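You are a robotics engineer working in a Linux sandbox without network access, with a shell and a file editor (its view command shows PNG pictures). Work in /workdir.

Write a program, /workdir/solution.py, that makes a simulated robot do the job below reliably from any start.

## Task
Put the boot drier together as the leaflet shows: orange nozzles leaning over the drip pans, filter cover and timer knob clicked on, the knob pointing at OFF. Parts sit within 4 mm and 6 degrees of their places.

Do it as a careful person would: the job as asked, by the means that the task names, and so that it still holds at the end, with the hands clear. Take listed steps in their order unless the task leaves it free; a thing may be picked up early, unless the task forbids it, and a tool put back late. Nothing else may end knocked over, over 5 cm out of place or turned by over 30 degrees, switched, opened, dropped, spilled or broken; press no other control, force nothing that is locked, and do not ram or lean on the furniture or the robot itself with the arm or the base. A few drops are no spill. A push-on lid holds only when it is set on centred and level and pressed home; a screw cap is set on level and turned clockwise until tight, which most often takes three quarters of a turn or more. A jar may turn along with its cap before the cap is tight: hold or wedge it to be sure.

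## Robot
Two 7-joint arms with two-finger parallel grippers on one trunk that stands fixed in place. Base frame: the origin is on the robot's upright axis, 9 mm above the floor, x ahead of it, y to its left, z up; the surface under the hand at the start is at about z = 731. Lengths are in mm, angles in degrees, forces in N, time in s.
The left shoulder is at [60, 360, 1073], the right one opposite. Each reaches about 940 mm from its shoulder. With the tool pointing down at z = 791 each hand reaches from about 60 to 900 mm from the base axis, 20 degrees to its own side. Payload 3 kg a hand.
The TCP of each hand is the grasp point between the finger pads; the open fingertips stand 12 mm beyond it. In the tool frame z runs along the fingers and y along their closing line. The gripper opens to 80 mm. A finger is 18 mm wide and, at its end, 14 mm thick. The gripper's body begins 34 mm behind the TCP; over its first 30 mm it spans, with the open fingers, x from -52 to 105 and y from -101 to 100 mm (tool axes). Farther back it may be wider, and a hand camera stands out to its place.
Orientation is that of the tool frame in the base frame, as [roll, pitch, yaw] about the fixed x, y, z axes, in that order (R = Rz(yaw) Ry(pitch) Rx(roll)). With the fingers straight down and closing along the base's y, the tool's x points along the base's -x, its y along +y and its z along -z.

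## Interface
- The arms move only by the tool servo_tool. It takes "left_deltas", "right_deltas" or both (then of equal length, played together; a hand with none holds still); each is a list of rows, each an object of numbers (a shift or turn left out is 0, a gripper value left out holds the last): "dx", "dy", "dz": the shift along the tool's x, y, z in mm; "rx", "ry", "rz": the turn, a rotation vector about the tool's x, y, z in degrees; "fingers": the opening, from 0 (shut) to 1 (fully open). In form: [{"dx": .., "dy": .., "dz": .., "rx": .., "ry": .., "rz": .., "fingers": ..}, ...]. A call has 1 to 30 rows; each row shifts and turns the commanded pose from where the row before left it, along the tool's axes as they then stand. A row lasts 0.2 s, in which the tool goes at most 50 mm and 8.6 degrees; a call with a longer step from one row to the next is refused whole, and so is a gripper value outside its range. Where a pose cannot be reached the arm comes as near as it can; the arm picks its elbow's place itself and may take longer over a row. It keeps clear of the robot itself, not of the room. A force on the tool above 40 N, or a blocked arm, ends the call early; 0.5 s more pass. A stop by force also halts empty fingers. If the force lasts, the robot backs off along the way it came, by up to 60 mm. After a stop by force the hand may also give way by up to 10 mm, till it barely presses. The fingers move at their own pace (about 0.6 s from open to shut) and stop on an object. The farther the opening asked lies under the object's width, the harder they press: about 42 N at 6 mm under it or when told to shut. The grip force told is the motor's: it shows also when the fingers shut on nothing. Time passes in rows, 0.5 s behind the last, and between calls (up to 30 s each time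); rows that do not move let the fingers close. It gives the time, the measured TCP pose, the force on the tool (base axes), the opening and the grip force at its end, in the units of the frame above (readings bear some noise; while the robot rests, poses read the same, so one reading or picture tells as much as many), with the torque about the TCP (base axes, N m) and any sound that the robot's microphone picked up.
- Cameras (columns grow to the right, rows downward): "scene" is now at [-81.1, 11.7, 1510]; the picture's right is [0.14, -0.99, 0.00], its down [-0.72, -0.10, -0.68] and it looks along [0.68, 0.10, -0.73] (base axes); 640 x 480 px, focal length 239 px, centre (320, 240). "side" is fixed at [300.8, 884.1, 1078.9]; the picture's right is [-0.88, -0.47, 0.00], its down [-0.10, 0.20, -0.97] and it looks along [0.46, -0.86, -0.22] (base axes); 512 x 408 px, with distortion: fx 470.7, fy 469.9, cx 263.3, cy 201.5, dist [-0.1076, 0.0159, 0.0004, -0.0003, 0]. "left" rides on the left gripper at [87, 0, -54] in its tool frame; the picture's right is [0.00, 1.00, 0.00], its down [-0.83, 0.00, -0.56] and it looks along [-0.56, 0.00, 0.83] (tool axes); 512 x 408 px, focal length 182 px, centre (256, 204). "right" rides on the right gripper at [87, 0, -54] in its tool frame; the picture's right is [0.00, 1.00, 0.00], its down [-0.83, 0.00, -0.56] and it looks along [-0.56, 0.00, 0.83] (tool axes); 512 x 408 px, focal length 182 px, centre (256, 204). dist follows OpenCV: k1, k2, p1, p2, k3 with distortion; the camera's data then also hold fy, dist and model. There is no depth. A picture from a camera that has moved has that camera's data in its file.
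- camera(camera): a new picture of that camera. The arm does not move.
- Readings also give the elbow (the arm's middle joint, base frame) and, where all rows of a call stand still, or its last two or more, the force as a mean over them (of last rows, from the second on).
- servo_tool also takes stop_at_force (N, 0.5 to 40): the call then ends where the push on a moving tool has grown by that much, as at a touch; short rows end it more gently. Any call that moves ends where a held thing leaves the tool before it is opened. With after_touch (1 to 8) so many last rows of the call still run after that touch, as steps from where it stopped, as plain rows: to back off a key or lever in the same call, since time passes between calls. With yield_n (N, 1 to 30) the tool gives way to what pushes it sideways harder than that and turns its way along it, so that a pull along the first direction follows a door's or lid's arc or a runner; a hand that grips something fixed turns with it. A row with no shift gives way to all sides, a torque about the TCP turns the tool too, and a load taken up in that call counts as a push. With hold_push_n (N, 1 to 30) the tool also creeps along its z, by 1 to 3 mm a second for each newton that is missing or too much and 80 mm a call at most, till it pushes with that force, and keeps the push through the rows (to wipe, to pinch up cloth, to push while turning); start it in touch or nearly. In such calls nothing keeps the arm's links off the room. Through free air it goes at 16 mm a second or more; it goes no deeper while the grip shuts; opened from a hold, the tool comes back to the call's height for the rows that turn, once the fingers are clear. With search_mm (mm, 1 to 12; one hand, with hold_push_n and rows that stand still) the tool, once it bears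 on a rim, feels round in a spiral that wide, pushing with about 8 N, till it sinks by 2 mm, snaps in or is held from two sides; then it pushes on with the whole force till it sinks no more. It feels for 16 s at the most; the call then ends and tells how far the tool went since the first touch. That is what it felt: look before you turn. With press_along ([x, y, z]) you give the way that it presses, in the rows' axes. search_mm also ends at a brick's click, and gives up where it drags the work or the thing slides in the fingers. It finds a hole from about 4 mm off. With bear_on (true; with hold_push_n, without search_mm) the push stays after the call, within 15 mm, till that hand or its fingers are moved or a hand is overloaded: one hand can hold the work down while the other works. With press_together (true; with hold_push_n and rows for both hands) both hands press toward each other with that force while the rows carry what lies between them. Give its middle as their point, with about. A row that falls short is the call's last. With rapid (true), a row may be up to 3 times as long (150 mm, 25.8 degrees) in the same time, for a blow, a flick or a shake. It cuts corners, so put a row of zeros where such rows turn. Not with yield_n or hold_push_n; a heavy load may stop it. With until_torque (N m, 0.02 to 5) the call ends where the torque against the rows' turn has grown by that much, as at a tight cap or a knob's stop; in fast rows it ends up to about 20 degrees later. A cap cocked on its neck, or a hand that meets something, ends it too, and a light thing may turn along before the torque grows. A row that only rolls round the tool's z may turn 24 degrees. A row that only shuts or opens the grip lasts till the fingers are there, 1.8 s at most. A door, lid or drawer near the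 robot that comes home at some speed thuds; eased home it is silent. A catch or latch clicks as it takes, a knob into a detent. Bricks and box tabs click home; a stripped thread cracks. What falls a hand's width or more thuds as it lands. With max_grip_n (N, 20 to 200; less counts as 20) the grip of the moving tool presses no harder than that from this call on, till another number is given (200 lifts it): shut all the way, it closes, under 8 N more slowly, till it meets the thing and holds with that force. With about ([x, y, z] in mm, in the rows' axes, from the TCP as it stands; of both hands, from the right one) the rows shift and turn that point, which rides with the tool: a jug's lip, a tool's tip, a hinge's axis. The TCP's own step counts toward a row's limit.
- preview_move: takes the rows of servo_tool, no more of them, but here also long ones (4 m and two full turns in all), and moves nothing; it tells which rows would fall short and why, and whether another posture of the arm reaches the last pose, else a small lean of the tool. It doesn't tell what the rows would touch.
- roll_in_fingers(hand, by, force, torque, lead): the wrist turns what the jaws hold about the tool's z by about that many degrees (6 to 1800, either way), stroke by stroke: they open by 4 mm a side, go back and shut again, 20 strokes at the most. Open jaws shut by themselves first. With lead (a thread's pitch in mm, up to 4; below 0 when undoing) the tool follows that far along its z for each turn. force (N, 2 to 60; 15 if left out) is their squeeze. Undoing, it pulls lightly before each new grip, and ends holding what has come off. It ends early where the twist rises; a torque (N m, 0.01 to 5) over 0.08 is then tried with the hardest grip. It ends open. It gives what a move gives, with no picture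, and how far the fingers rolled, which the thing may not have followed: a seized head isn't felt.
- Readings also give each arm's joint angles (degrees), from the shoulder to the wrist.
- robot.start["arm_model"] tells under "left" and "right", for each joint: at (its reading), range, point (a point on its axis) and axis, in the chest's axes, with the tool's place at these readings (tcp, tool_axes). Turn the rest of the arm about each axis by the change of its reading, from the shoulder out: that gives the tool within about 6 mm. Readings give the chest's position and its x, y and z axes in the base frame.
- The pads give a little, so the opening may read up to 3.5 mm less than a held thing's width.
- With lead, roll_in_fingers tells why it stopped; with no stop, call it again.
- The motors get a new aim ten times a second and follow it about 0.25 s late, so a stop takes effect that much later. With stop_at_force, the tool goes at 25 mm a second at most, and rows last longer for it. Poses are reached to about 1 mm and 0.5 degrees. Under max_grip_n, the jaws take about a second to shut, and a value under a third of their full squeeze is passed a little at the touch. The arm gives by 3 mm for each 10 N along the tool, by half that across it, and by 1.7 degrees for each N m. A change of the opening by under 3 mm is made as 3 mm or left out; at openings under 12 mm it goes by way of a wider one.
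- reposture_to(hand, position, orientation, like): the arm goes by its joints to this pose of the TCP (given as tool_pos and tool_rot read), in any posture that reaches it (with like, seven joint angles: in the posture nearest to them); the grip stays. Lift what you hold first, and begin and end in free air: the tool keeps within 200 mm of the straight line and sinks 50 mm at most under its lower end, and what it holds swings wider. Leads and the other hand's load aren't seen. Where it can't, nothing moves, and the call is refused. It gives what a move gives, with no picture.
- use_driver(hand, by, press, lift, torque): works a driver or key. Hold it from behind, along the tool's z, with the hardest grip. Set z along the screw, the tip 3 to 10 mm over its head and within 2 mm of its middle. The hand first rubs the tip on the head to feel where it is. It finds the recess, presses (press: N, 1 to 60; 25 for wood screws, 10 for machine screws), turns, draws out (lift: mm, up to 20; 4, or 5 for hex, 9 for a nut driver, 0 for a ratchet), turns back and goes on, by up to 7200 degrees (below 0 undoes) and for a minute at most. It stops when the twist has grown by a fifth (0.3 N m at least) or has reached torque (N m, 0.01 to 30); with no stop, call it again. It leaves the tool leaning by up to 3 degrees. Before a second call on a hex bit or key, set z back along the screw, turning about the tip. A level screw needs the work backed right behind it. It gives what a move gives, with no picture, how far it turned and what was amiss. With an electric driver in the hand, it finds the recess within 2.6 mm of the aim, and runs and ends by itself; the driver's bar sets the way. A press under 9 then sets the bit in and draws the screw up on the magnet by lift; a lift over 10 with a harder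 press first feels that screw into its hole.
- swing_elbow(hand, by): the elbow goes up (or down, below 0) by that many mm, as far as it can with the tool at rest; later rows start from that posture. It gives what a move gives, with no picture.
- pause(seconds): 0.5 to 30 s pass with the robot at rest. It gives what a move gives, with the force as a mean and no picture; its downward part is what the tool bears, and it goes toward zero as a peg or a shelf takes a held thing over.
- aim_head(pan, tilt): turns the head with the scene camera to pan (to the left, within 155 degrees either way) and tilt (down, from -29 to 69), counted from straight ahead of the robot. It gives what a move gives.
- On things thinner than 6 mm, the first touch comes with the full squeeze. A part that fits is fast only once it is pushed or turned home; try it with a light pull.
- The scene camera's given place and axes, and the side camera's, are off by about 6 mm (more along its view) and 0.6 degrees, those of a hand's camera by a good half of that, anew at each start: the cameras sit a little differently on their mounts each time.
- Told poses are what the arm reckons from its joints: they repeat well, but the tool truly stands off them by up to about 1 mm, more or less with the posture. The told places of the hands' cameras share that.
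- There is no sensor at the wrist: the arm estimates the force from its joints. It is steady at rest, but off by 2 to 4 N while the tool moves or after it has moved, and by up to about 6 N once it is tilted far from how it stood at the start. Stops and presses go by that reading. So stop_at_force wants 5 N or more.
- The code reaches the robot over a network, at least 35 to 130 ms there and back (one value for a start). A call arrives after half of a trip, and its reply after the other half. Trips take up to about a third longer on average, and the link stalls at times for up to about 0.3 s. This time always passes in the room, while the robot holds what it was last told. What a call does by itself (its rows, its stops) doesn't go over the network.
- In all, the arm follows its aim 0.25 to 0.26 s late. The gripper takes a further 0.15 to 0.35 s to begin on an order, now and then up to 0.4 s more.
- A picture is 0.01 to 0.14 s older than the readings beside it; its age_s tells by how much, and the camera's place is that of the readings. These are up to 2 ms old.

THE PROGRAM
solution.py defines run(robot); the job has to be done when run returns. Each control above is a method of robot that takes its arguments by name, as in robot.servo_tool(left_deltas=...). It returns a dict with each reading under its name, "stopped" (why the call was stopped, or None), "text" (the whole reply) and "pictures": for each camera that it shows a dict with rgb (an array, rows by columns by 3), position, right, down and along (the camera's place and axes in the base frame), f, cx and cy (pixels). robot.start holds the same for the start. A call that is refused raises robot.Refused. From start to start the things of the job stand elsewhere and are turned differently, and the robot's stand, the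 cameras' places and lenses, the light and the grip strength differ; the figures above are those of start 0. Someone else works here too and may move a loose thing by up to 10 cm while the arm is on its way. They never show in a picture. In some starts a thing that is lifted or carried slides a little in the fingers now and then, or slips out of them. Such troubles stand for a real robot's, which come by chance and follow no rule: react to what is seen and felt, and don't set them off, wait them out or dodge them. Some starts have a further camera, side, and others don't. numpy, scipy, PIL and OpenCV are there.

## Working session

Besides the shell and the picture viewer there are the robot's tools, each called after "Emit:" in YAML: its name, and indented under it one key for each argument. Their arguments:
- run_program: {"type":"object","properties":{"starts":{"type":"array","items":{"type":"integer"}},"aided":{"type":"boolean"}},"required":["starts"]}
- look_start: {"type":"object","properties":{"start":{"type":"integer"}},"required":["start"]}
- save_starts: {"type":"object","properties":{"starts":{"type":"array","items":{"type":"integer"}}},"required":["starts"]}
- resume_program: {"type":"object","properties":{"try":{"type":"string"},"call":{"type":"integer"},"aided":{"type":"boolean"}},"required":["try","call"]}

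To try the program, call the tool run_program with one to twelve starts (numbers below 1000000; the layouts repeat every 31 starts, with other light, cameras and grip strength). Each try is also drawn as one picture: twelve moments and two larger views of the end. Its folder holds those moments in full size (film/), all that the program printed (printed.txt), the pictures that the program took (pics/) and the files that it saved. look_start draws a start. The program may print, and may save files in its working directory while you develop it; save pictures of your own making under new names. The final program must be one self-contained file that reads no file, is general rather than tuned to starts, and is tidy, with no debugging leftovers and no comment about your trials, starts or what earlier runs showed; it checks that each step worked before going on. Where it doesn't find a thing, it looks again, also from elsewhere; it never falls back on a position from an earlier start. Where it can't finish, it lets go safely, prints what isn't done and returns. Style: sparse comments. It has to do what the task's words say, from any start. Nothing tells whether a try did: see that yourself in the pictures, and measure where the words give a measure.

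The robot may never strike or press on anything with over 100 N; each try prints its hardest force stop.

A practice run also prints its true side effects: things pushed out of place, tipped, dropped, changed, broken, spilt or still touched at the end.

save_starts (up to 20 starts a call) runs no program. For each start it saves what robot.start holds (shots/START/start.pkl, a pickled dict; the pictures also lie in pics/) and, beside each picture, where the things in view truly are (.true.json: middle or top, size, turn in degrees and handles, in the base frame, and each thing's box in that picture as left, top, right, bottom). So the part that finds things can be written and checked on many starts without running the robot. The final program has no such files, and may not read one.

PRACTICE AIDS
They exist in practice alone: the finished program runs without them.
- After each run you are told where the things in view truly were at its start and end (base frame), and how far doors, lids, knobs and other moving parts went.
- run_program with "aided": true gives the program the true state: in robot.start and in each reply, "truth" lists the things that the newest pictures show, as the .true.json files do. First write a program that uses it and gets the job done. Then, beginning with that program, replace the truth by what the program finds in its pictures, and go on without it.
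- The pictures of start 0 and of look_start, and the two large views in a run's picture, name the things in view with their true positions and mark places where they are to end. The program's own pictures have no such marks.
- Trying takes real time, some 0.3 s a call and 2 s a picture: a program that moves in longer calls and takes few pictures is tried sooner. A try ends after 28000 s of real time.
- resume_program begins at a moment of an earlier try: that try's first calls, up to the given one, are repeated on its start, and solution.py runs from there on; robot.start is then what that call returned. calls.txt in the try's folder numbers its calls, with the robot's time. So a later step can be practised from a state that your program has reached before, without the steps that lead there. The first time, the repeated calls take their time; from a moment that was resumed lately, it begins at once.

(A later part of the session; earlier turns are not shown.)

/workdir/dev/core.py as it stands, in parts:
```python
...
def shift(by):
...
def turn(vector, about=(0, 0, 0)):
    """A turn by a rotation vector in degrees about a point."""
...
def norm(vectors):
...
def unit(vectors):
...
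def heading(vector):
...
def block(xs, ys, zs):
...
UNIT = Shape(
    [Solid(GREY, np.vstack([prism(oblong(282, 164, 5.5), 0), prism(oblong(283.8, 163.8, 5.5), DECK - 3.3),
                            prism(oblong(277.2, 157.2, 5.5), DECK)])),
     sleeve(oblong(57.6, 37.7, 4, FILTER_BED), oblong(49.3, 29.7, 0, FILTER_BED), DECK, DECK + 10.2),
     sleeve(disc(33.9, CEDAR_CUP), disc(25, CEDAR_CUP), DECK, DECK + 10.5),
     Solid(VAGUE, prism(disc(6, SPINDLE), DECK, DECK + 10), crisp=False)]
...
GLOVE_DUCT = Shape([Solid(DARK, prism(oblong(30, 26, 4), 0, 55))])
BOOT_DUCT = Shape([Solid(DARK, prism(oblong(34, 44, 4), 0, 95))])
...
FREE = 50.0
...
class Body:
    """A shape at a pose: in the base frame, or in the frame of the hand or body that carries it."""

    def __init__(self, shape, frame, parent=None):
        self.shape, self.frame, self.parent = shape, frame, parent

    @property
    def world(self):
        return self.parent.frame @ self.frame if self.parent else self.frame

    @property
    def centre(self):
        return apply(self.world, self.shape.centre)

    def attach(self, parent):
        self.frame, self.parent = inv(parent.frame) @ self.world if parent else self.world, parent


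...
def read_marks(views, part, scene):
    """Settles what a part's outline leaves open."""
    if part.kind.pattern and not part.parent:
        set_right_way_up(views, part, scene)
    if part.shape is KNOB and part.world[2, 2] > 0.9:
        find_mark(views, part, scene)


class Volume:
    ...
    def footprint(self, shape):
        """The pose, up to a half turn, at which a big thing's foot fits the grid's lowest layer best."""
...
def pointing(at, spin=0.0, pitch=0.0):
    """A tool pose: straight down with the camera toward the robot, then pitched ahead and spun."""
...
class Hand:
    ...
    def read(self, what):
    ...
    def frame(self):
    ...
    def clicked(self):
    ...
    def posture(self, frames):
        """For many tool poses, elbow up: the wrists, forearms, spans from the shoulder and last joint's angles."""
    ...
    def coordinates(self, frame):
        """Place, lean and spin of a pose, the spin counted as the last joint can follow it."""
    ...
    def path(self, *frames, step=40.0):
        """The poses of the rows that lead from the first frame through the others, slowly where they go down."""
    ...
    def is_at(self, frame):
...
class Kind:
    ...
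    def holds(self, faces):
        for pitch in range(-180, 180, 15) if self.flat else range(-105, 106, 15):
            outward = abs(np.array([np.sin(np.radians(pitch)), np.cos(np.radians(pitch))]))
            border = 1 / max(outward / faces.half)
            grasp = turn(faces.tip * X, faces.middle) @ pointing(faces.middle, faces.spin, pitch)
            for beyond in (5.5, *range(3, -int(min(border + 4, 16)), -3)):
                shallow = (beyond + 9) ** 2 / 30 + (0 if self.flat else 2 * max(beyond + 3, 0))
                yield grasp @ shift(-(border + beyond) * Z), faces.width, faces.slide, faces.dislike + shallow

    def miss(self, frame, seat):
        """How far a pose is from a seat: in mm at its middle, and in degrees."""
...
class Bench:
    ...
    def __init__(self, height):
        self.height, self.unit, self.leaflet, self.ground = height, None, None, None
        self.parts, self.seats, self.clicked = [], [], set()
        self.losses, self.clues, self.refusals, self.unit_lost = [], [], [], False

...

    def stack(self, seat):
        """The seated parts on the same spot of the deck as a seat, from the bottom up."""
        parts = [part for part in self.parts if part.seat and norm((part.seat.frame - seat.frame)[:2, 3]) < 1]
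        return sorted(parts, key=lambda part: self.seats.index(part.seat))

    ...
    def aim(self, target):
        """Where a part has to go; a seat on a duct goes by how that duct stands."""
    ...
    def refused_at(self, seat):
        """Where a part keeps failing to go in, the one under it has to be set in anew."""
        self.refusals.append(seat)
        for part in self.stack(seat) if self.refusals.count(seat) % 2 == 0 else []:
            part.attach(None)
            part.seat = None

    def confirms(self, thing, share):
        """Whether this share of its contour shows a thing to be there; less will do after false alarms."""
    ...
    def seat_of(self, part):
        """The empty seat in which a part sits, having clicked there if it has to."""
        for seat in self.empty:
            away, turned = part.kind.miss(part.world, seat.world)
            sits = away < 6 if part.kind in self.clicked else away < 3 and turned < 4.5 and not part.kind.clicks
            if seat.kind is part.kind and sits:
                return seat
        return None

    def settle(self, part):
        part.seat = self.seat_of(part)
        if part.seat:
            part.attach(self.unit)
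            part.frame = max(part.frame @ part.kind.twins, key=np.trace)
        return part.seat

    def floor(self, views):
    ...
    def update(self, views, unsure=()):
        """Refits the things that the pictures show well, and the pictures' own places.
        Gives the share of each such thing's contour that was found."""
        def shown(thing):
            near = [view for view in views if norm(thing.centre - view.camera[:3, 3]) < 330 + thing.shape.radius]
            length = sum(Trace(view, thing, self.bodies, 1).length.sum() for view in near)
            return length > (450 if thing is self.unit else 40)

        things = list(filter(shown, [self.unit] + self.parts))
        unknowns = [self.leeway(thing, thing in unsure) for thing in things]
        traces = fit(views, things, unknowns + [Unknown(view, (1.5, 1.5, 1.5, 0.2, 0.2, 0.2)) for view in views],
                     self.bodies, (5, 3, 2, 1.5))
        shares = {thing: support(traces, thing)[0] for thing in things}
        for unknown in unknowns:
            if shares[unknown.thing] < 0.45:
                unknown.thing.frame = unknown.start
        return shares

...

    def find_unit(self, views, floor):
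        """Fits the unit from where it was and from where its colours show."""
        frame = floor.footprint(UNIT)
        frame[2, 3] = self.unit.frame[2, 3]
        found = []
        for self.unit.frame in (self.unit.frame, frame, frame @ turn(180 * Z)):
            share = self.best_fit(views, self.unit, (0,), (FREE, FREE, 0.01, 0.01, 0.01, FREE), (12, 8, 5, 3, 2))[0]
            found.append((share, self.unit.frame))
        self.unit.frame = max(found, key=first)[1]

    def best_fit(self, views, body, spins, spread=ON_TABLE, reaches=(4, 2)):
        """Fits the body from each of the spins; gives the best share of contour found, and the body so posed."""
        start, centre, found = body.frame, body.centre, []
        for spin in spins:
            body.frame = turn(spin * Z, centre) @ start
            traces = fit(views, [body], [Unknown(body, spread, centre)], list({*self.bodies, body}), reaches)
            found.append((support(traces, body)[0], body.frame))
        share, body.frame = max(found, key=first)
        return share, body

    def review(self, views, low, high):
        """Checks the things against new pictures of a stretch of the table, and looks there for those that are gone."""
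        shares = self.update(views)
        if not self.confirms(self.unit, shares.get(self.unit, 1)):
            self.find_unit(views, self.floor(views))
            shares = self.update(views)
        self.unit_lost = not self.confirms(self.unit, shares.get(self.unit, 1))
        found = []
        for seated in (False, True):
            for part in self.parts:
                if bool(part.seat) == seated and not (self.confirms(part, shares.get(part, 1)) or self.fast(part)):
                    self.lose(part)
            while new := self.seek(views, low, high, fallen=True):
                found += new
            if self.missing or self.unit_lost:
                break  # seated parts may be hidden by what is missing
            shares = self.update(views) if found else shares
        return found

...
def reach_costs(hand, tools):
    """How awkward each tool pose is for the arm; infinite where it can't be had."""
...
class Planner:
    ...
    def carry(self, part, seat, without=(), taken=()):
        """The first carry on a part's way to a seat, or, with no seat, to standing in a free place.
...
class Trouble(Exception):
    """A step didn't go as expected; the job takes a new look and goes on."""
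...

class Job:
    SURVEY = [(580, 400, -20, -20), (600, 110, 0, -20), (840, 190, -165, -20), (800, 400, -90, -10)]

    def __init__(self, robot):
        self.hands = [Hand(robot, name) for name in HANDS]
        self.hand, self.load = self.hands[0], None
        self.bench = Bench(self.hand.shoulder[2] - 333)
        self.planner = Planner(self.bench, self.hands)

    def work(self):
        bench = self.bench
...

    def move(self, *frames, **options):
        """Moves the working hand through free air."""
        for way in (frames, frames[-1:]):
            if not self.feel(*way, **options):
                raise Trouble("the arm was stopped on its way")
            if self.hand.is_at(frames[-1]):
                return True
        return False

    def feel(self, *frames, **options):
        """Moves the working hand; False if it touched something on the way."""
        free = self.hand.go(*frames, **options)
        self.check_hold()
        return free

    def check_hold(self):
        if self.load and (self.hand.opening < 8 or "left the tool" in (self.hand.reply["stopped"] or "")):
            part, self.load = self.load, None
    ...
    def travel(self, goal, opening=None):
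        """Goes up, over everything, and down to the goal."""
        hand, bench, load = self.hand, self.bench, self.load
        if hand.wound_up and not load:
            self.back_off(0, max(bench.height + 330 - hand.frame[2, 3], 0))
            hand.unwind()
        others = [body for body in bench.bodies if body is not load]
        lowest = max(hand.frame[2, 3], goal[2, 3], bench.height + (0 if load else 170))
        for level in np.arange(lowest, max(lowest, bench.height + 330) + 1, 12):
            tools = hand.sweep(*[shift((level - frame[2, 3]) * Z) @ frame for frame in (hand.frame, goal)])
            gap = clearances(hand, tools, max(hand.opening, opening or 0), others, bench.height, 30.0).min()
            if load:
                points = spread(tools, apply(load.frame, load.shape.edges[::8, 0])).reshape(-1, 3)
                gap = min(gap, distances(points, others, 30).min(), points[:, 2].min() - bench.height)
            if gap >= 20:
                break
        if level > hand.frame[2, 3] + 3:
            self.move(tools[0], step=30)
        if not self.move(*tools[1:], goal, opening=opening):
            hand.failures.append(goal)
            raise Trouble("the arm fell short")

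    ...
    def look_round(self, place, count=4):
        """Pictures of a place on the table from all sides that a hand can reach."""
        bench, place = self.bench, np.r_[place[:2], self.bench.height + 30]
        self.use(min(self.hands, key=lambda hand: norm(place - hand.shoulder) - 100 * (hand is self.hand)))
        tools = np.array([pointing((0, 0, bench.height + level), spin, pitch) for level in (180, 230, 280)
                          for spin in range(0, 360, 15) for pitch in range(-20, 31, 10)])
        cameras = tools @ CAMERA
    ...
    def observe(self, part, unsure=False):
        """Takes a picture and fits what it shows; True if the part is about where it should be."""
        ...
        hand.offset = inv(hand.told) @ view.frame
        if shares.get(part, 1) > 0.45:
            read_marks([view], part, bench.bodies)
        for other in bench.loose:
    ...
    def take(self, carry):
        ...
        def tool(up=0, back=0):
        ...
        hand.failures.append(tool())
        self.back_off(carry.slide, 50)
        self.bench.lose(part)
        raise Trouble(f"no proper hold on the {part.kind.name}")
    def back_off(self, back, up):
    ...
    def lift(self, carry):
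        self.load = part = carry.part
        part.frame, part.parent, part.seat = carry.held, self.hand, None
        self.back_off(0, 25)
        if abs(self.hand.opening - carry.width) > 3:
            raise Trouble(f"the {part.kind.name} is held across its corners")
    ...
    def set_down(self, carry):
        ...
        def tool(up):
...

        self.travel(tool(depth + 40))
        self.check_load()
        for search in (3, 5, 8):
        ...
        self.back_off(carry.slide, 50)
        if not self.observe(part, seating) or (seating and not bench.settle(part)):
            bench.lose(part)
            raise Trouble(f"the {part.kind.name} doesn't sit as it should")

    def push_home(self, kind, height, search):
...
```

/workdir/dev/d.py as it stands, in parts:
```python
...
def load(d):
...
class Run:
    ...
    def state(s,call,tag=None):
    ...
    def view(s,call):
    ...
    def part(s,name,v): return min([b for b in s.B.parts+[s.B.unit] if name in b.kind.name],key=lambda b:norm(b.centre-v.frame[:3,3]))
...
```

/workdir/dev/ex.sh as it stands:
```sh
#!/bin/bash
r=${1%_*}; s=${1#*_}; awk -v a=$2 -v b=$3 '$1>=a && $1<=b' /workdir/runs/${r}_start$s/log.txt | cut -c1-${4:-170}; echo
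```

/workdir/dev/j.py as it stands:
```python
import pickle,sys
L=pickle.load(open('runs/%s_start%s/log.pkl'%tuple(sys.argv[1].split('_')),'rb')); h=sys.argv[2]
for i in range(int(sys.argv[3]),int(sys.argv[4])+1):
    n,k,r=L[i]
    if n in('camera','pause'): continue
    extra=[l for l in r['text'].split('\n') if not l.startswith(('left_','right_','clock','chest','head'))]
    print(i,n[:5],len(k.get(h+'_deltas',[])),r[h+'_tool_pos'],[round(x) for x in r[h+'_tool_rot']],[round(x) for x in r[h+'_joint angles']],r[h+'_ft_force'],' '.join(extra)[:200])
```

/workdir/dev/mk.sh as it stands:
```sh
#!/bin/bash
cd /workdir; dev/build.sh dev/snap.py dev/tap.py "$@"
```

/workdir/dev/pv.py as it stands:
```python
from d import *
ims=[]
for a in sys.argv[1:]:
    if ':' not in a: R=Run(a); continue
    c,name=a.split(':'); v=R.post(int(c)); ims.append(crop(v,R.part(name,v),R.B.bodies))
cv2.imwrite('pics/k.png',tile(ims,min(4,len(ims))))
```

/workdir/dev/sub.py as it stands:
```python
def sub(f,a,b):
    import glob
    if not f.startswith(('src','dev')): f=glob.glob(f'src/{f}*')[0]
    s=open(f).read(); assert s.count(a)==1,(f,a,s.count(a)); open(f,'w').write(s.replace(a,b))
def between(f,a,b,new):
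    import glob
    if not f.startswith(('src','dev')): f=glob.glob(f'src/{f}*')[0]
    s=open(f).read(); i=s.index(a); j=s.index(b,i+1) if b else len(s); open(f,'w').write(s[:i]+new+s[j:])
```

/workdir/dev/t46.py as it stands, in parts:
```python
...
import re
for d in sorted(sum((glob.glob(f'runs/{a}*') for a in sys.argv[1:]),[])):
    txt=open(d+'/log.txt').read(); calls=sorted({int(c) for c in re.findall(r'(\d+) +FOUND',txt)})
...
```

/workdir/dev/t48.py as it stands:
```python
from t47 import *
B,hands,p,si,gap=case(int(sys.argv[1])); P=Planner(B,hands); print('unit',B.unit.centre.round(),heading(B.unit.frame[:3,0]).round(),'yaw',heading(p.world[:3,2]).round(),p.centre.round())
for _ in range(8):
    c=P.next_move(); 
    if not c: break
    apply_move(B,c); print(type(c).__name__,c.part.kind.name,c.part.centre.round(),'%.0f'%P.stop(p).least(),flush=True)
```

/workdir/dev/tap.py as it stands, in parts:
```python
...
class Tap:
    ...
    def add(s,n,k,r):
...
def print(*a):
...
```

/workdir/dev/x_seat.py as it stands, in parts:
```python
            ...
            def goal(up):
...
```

```bash
cd /workdir && export OMP_NUM_THREADS=1 && sed -i "s/' '.join(extra)\[:200\]/' '.join(e for e in extra if 'joints allow' not in e)[:150]/" dev/j.py; python dev/j.py 020_96 left 357 364 | cut -c1-260; python dev/j.py 020_112 right 118 124; dev/ex.sh 020_112 138 150; dev/ex.sh 020_112 95 106 | grep CARRY;  python - <<'E'
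import sys; sys.path.insert(0,'dev')
from d import *
R=Run('020_231')
for c in (56,64,77): 
    v=R.view(c); B=R.state(c); t=[t for t in v.truth if t['name']=='drier unit'][0]; print(c,t['centre'],t['yaw'],B.unit.centre,heading(B.unit.frame[:3,0]))
R=Run('020_96'); B=R.state(359,'loop'); h=R.J.hands[0]; h.reply=R.L[358][2]
class Stop_(Exception): pass
def tr(goal,opening=None): print(goal[:3,3],h.coordinates(goal),h.posture(goal[None])[2:],reach_costs(h,goal[None])); raise Stop_
R.J.travel=tr
try: R.J.look_round(B.clues[0])
except Stop_: pass
print('leaflet',B.leaflet.centre)
E
```

```text
357 servo 6 [697.3, 135.5, 987.8] [180, 0, 3] [14, 27, 6, 94, -3, 59, -156] [-1.4, -0.8, -0.3] 
360 servo 17 [718.1, 153.1, 924.3] [-180, -9, 60] [24, 33, -6, 94, -8, 51, -96] [-2.2, 1.7, 16.5] 
361 servo 1 [717.7, 152.8, 924.4] [180, -10, 60] [24, 33, -6, 95, -8, 51, -96] [-0.3, 2.2, 29.7] 
362 servo 6 [707.5, 155.6, 924.6] [180, -9, 90] [28, 33, -10, 93, -4, 56, -69] [-1.7, 0.7, 4.9] stops so far: 1, the hardest at 48 N stopped in row 6 (left hand): the force on the tool passed its limit at 48 N (the readings are from after the sto
363 servo 2 [706.1, 155.5, 924.8] [180, -10, 90] [28, 34, -10, 93, -4, 57, -68] [-0.5, 1.4, 17.5] stops so far: 1, the hardest at 48 N
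364 servo 1 [705.9, 155.5, 924.4] [180, -9, 90] [28, 33, -10, 93, -4, 56, -68] [-1.3, 3.4, 33.1] stops so far: 1, the hardest at 48 N
118 servo 8 [670.1, 91.9, 805.6] [-180, 0, -64] [29, 59, 11, 68, -11, 55, -75] [1.9, 0.6, 0.4] stopped in row 8 (right hand): the force on the tool changed by as much as was asked; the commanded pose now lies on the row's line, as far along as t
119 servo 8 [670.2, 91.9, 805.3] [-180, 0, -64] [29, 59, 11, 68, -11, 55, -75] [-5.1, -4.6, 15.8] 
120 servo 8 [670.1, 92.0, 801.8] [-180, 0, -64] [29, 59, 11, 68, -11, 54, -75] [-10.3, -9.9, 28.0] heard: snap
121 servo 1 [670.1, 92.0, 801.7] [-180, 0, -64] [29, 59, 11, 68, -11, 54, -75] [2.1, -0.1, 0.0] 
122 servo 6 [670.3, 91.9, 800.7] [-180, 0, -64] [29, 59, 11, 68, -11, 54, -75] [1.7, -0.7, 2.2] stops so far: 1, the hardest at 40 N stopped in row 3 (right hand): the force on the tool passed its limit at 40 N (the readings are from after the st
123 servo 10 [670.1, 92.5, 1074.3] [-180, 0, -64] [29, 45, 14, 52, -9, 84, -76] [1.1, -0.6, -0.7] stops so far: 1, the hardest at 40 N
124 servo 30 [533.4, -731.5, 1076.5] [180, 0, -176] [-18, 10, -22, 106, 4, 65, -45] [1.4, -0.5, -0.1] stops so far: 1, the hardest at 40 N
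138    see [ 1. -1.  2.] U41 gd92 co84 kn83 bd97 ('held', [-0.1, 0.1, 0.0], [-0.0, 0.0, -0.0])
138    mark 0.44 -0.3 yaw -94.8 [-88.0]
141    see [ 0.6 -0.8  0.2] U40 gd98 co90 kn81 ('held', [-0.2, 0.2, -0.0], [-0.0, -0.0, -0.0])
141    mark 0.45 -0.3 yaw -94.6 [-87.0]
143    !  3 (left hand): it sank and bears again, or is held from two sides; the comm [-2.3, -0.3, -8.8]
145    ! snap 
145    push 10.2 -> -1.5 True [-11.3   5.7  29.1]
150    see [ 2.   1.  -1.2] U93 pa62 gd86 co90 kn90 bd97
150    mark 0.44 7.8 yaw -86.4 [-87.0]
150    settle kn 1.3 8.0 True
150 CARRY cedar block left cost 26 w 26 38.0 at [ 427. -191.  746.] lean 0 0 seat [ 0.  0. 26.]

99 CARRY timer knob right cost 26 w 30 42.0 at [ 530. -115.  743.] lean 0 0 seat [ 0.  0. 17.]
56 [866.0, -7.0, 782.0] 8.0 [866.27  -6.51 779.01] 7.621842899294155
64 [757.0, 1.0, 782.0] 11.0 [741.48  -2.91 779.01] 7.621842899294155
77 [757.0, 1.0, 782.0] 11.0 [741.48  -2.91 779.01] 7.621842899294155
[717.11 151.72 913.76] [ 717.11  151.72  913.76    8.66   -5.      0.   -120.  ] (array([596.93]), array([-92.43])) [0.25]
leaflet [ 991.72 -280.5   866.2 ]
```

View /workdir/runs/020_start96/film.png

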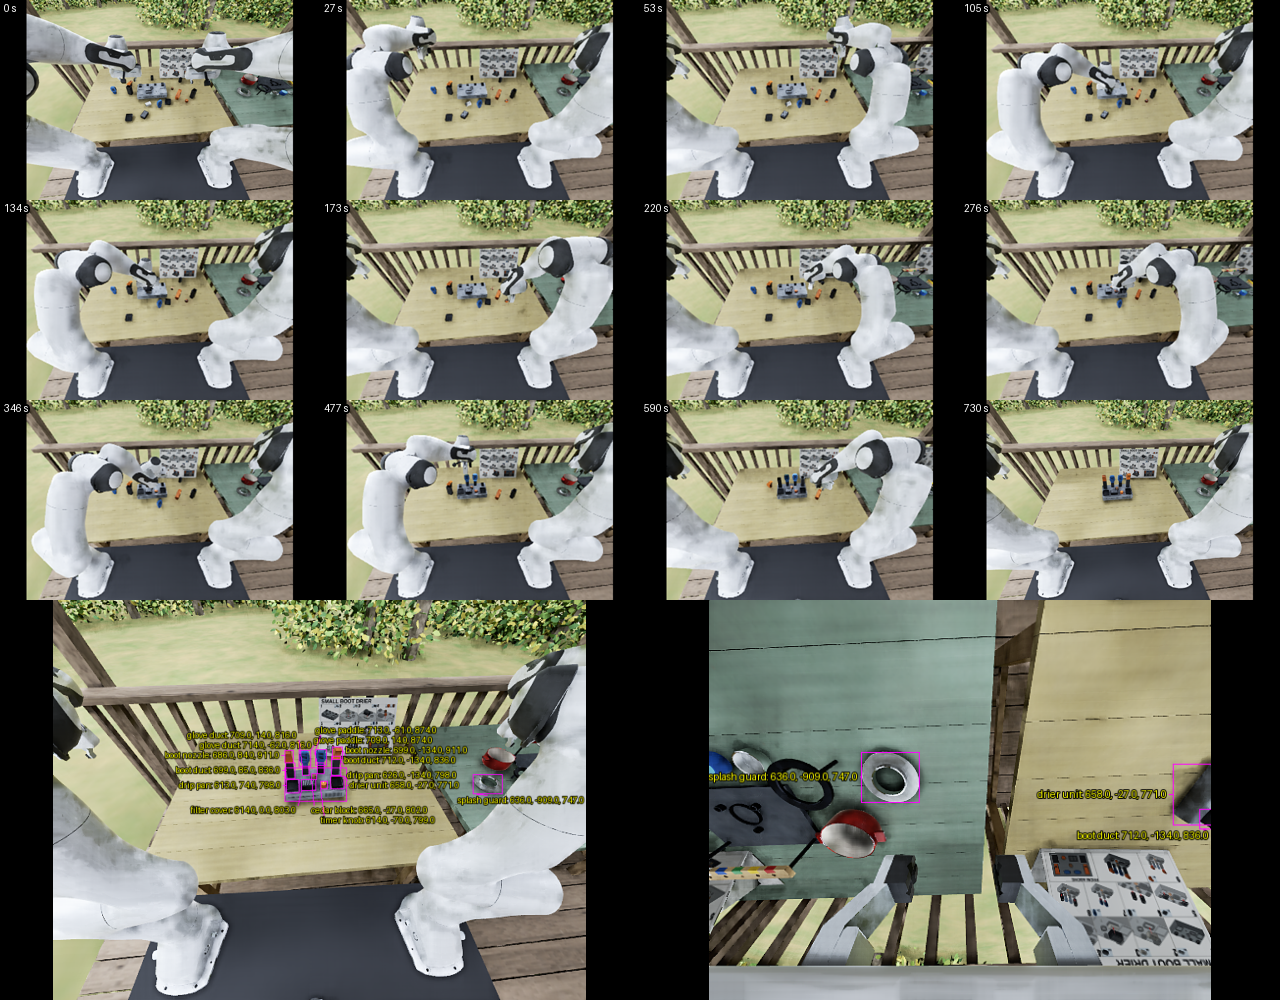

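```bash
cd /workdir && export OMP_NUM_THREADS=1 && dev/ex.sh 020_112 99 135 180 | grep -E "mark|grip"; python - <<'E'
import pickle
L=pickle.load(open('runs/020_start112/log.pkl','rb'))
for i in range(119,124): n,k,r=L[i]; print(i,r['clock'],r['right_width'],r['right_grasp_force'],r['right_ft_torque'],k.get('right_deltas')[:1],(r['stopped'] or '')[60:420])
E
grep -h "settle kn" runs/01[3-9]*/log.txt runs/02*/log.txt | awk '{printf "%s/%s ",$4,$5}'; python dev/pv.py 020_112 117:knob 129:knob 141:knob 150:knob
```

```text
105    mark 0.42 -4.8 yaw -84.0 [-84.0]
107    grip 29.0 43.1 [2.  0.8 1.3]
110    mark 0.45 1.0 yaw -82.9 [-84.0]
114    mark 0.44 -0.3 yaw -93.7 [-95.0]
117    mark 0.43 -0.4 yaw -94.0 [-95.0]
129    mark 0.45 -0.3 yaw -93.9 [-94.0]
131    grip 29.0 42.7 [-1.3  1.9  0.8]
134    mark 0.45 -8.3 yaw -101.8 [-95.0]
119 230.7 29.0 42.7 [-0.16, 0.39, -0.09] [{}] 
120 232.9 29.0 42.7 [-0.06, 0.58, -0.05] [{}] 
121 234.8 42.0 0.2 [0.04, 0.34, -0.04] [{'fingers': 0.525}] 
122 236.0 42.0 0.2 [0.03, 0.3, -0.02] [{'dx': 0.0, 'dy': 0.0, 'dz': 0.0, 'rx': -1.35430761555821e-12, 'ry': 1.1455004405920865e-12, 'rz': 7.633529546781689e-15}] its limit at 40 N (the readings are from after the stop); the commanded pose is now the measured one
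123 239.6 42.0 0.1 [0.03, 0.24, -0.06] [{'dx': -0.0710455777793868, 'dy': -0.08333474087669401, 'dz': -27.406191016122875, 'rx': -1.35430761555821e-12, 'ry': 1.1455004405920865e-12, 'rz': 7.633529546781689e-15}] 
```

View /workdir/pics/k.png

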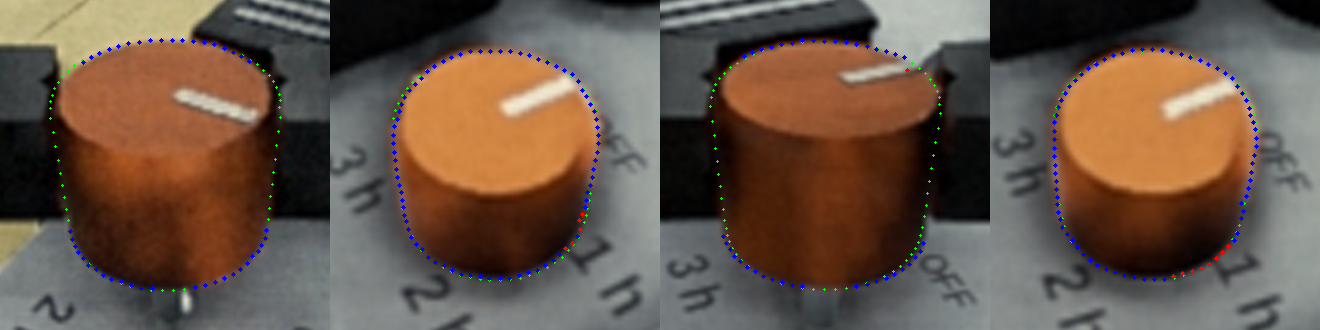

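```bash
cd /workdir && python - <<'E'
import glob,re,numpy as np
w=lambda a:(a+180)%360-180
rows=[]
for f in sorted(glob.glob('runs/01[3-9]*/log.txt')+glob.glob('runs/02*/log.txt')):
    for c in open(f).read().split('CARRY ')[1:]:
        if not c.startswith('timer') or 'grip' not in c: continue
        a,b=c.split('grip',1); M=lambda t:[tuple(map(float,m)) for m in re.findall(r'mark \S+ (\S+) yaw (\S+) \[(\S+)\]',t)]
        a,b=M(a),M(b)
        if a and len(b)>3: rows.append((w(a[-1][1]-a[-1][2]),w(b[0][1]-b[0][0]-b[0][2]),w(b[0][1]-b[0][2]),w(b[2][1]-b[2][2]),w(b[2][1]-b[2][2]-sum(x[0] for x in b[:3])),w(b[-1][1]-b[-1][2]),w(b[-1][2]-b[2][2])))
r=np.array(rows); print('pre-grasp, prior after grasp, held meas, last held meas, last prior, seated meas, true turn in seating'); print(len(r),r.mean(0).round(1),r.std(0).round(1),abs(r).max(0).round(1),np.sort(abs(r),0)[-2].round(1))
E
```

```text
pre-grasp, prior after grasp, held meas, last held meas, last prior, seated meas, true turn in seating
29 [ 0.1  0.1 -0.1  0.1  0.1 -0.3 -0.2] [0.7 0.8 1.6 1.6 1.  0.8 0.7] [1.7 1.8 6.8 7.6 3.1 2.2 2. ] [1.4 1.5 2.7 1.9 2.3 1.8 1. ]
```

```bash
cd /workdir && export OMP_NUM_THREADS=1 && python - <<'E'
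import sys; sys.path.insert(0,'dev')
from sub import *
sub('35','''    """Settles what a part's outline leaves open."""
    if part.kind.pattern and not part.parent:
''','''    """Settles what a loose part's outline leaves open."""
    if part.kind.pattern:
''')
sub('70','''        if shares.get(part, 1) > 0.45:
            read_marks''','''        if part in bench.loose and shares.get(part, 1) > 0.45:
            read_marks''')
sub('45','range(-180, 180, 15) if self.flat else range(-105, 106, 15)','range(-105, 106, 15) if self.shape in (GLOVE_DUCT, BOOT_DUCT, UNIT) else range(-180, 180, 15)')
between('50','''        for seat in self.empty:
            away, turned''','''    def settle(''','''        kind = part.kind
        for seat in self.empty:
            if seat.kind is kind and kind.clicks == (kind in self.clicked):
                away, turned = kind.miss(part.world, seat.world)
                if turned < 4.5 and (away < 6 if kind.clicks else away < 4 and kind.miss(part.world, self.aim(seat))[0] < 3):
                    return seat
        return None

''')
sub('50','''    def stack(self, seat):''','''    @property
    def skyline(self):
        """How high things may stand by now, whether or not their places are known."""
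        seats = [seat for seat in self.seats if seat in self.tried or seat not in self.empty]
        return max([self.height + 140] + [seat.world[2, 3] + seat.shape.high[2] for seat in seats])

    def stack(self, seat):''')
sub('50','self.parts, self.seats, self.clicked = [], [], set()','self.parts, self.seats, self.clicked, self.tried = [], [], set(), set()')
sub('70','''pointing((0, 0, bench.height + level), spin, pitch) for level in (180, 230, 280)
''','''pointing(level * Z, spin, pitch) for level in np.linspace(bench.skyline + 40, bench.height + 290, 3)
''')
sub('70','''        self.travel(tool(depth + 40))
''','''        bench.tried.add(carry.target)
        self.travel(tool(depth + 40))
''')
sub('70','''        self.back_off(carry.slide, 50)
        if not self.observe(part, seating) or (seating and not bench.settle(part)):''','''        bench.settle(part)
        self.back_off(carry.slide, 50)
        part.loosen()
        if not self.observe(part, seating) or (seating and not bench.settle(part)):''')
sub('45','''    @property
    def upright(self):''','''    def loosen(self):
        self.attach(None)
        self.seat = None

    @property
    def upright(self):''')
sub('50','''            part.attach(None)
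            part.seat = None
''','''            part.loosen()
''')
sub('70','''                part.seat = None
''','''                part.loosen()
''')
sub('70','''        part.frame, part.parent, part.seat = carry.held, self.hand, None
''','''        part.frame, part.parent, part.seat = carry.held, self.hand, None
        self.bench.clicked.discard(part.kind)
''')
# unit refit
sub('50','''        things = list(filter(shown, [self.unit] + self.parts))
''','''        things = list(filter(shown, [self.unit] + self.parts))
        shares = self.refine(views, things, unsure)
        if shares.get(self.unit, 1) < 0.6 and self.find_unit(views, [self.unit.frame], shares[self.unit]):
            return self.refine(views, things, unsure)
        return shares

    def refine(self, views, things, unsure):
''')
between('50','''    def find_unit(''','''    def best_fit(''','''    def find_unit(self, views, frames, share):
        """Fits the unit afresh round some poses; True if that shows clearly more than this share of its contour."""
        found = [(max(share + 0.15, 0.55), self.unit.frame)]
        for frame, by in itertools.product(frames, block((-12, 0, 12), (-12, 0, 12), [0])):
            self.unit.frame = shift(by + (found[0][1] - frame)[2, 3] * Z) @ frame
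            share = self.best_fit(views, self.unit, (0,), (FREE, FREE, 0.01, 0.01, 0.01, FREE), (12, 8, 5, 3, 2))[0]
            found.append((share, self.unit.frame))
        self.unit.frame = max(found, key=first)[1]
        return self.unit.frame is not found[0][1]

''')
sub('50','''        if not self.confirms(self.unit, shares.get(self.unit, 1)):
            self.find_unit(views, self.floor(views))
            shares = self.update(views)
''','''        if shares.get(self.unit, 1) < 0.6:
            frame = self.floor(views).footprint(UNIT)
            if self.find_unit(views, [frame, frame @ turn(180 * Z)], shares[self.unit]):
                shares = self.update(views)
''')
E
dev/mk.sh; cat > dev/t49.py <<'E'
# replay the single views in which the unit fitted badly
from d import *
import re
for d in sorted(sum((glob.glob(f'runs/{a}*') for a in sys.argv[1:]),[])):
    txt=open(d+'/log.txt').read(); C=[(int(c),int(u),'held' in rest) for c,u,rest in re.findall(r'(\d+) +see .*? U(\d+)(.*)',txt) if int(u)<60]
    if not C: continue
    R=Run(d); out=[]
    for c,u,held in C[:7]:
        if (c,'post') not in R.S: continue
        B=R.state(c,'pre'); v=R.view(c); f=B.unit.frame; T=[t for t in v.truth if t['name']=='drier unit']
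        e=lambda:norm((T[0]['centre']-B.unit.centre)[:2]) if T else -1
        e0=e(); t0=time.time(); sh=B.update([v]); out.append('%d%s:%d>%d e%d>%d'%(c,'h'*held,u,100*sh.get(B.unit,0),e0,e()))
    if out: print(d[5:].replace('start',''),*out,sep=' | ',flush=True)
E
python dev/t49.py 015 016 > /tmp/a.txt & python dev/t49.py 019 020 > /tmp/b.txt; wait; cat /tmp/a.txt /tmp/b.txt
```

```text
015_12 | 82:30>72 e5>0 | 230:46>63 e0>1
015_5 | 309h:55>56 e1>2
016_107 | 66:49>91 e10>1 | 107h:57>57 e2>1 | 110h:47>47 e1>1
016_108 | 58h:59>58 e0>0 | 67:40>40 e0>0 | 190:43>43 e1>1 | 195h:22>23 e1>1 | 306:58>57 e0>0 | 311h:50>50 e0>0
016_110 | 133:42>42 e0>0 | 256:59>59 e0>1
016_111 | 87:18>18 e13>13 | 271:51>52 e1>0 | 276h:49>49 e0>0 | 375h:47>47 e0>0 | 378h:40>39 e0>0
016_112 | 71h:56>56 e2>2 | 431:33>37 e0>0
016_118 | 71:59>61 e1>2 | 195h:54>56 e0>0
016_120 | 443:59>61 e0>0 | 448h:56>56 e0>1
016_96 | 34:37>37 e0>0 | 46h:44>63 e1>11 | 53h:46>46 e0>0 | 62:59>59 e0>0
016_99 | 51:59>60 e1>1 | 75:48>48 e1>0
019_107 | 64:51>93 e9>2 | 79h:57>57 e4>3 | 82h:52>52 e3>2 | 88:57>57 e2>2 | 105h:53>53 e2>1 | 108h:54>54 e1>0 | 114:59>59 e0>0
019_114 | 46h:59>59 e1>0 | 55:38>38 e1>1
019_231 | 64:29>87 e17>1 | 220:57>57 e1>1 | 387:28>28 e1>1 | 540:44>69 e1>2
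019_62 | 112:54>54 e0>3 | 325:55>55 e1>1 | 330h:45>45 e1>0
019_96 | 34:35>35 e0>0 | 57h:59>59 e0>0 | 82h:46>46 e0>0
020_112 | 57:59>59 e1>1 | 69h:56>56 e1>1 | 134h:55>88 e5>2 | 138h:41>92 e4>0 | 141h:40>89 e4>0
020_120 | 224h:59>59 e0>0
020_231 | 64:37>87 e16>1 | 90h:29>87 e16>0 | 93h:19>80 e16>0 | 100h:20>80 e16>0 | 107h:20>63 e16>0 | 163h:28>86 e16>1
020_96 | 34:36>36 e0>0
```

```bash
cd /workdir && export OMP_NUM_THREADS=1 && python - <<'E'
import sys; sys.path.insert(0,'dev')
from sub import *
sub('50','max(share + 0.15, 0.55)','max(share + 0.25, 0.5)')
sub('50','''        """Where a part keeps failing to go in, the one under it has to be set in anew."""
        self.refusals.append(seat)
''','''        """Where a part doesn't go in, the unit needs a new look; if that happens again, the part under it a new try."""
        self.clues.append(seat.centre)
        self.refusals.append(seat)
''')
between('70','''    def move(self''','''    def feel(''','''    def move(self, *frames, **options):
        """Moves the working hand through free air; False if it falls short. It draws up if it meets something."""
        hand = self.hand
        for way in (frames, frames[-1:]):
            free = self.feel(*way, **options)
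            if free and hand.is_at(frames[-1]):
                return True
            if not free or norm(hand.read("ft_force")) > 12:
                hand.failures.append(frames[-1])
                self.rise()
                raise Trouble("the arm was stopped on its way")
        return False

    def rise(self):
        self.feel(shift(max(self.bench.height + self.TOP - self.hand.frame[2, 3], 0) * Z) @ self.hand.frame, step=10)

''')
sub('70','''            self.back_off(0, max(bench.height + 330 - hand.frame[2, 3], 0))
''','''            self.rise()
''')
sub('70','max(lowest, bench.height + 330) + 1','max(lowest, bench.height + self.TOP) + 1')
sub('70','''class Job:
''','''class Job:
    TOP = 330
''')
E
dev/mk.sh; python dev/t48.py 183 & python dev/t19.py 0 7 9 108; wait
```

```text
unit [652.  99. 766.] -84.0 yaw 39.0 [897. 204. 754.]
Drag boot nozzle [861. 196. 754.] inf
Drag boot nozzle [857. 160. 754.] inf
 0 15 3 10 28 13 13 3 11 [no 77t d476] 5 13 8 [bd 33 d278] 16 5 11 18s
Drag boot nozzle [861. 123. 754.] inf
Drag boot nozzle [827. 108. 754.] inf
Drag boot nozzle [831. 145. 754.] 38
Carry boot nozzle [480. 340. 754.] 3
Carry boot nozzle [480. 340. 794.] 3
Carry boot nozzle [675. 212. 905.] 2
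 7 10 1 11 12 12 12 [bd 43t d368] 8 15 7 12 22 2 [no 24 d304] 5 [no 25 d344] 5 20s
 9 10 6 13 8 13 13 2 0 1 1 1 4 9 47t 21s
108 10 1 10 9 12 29 2 3 [bd 89t d415] 7 3 1 1 3 [no 61t d375] 3 23s
```

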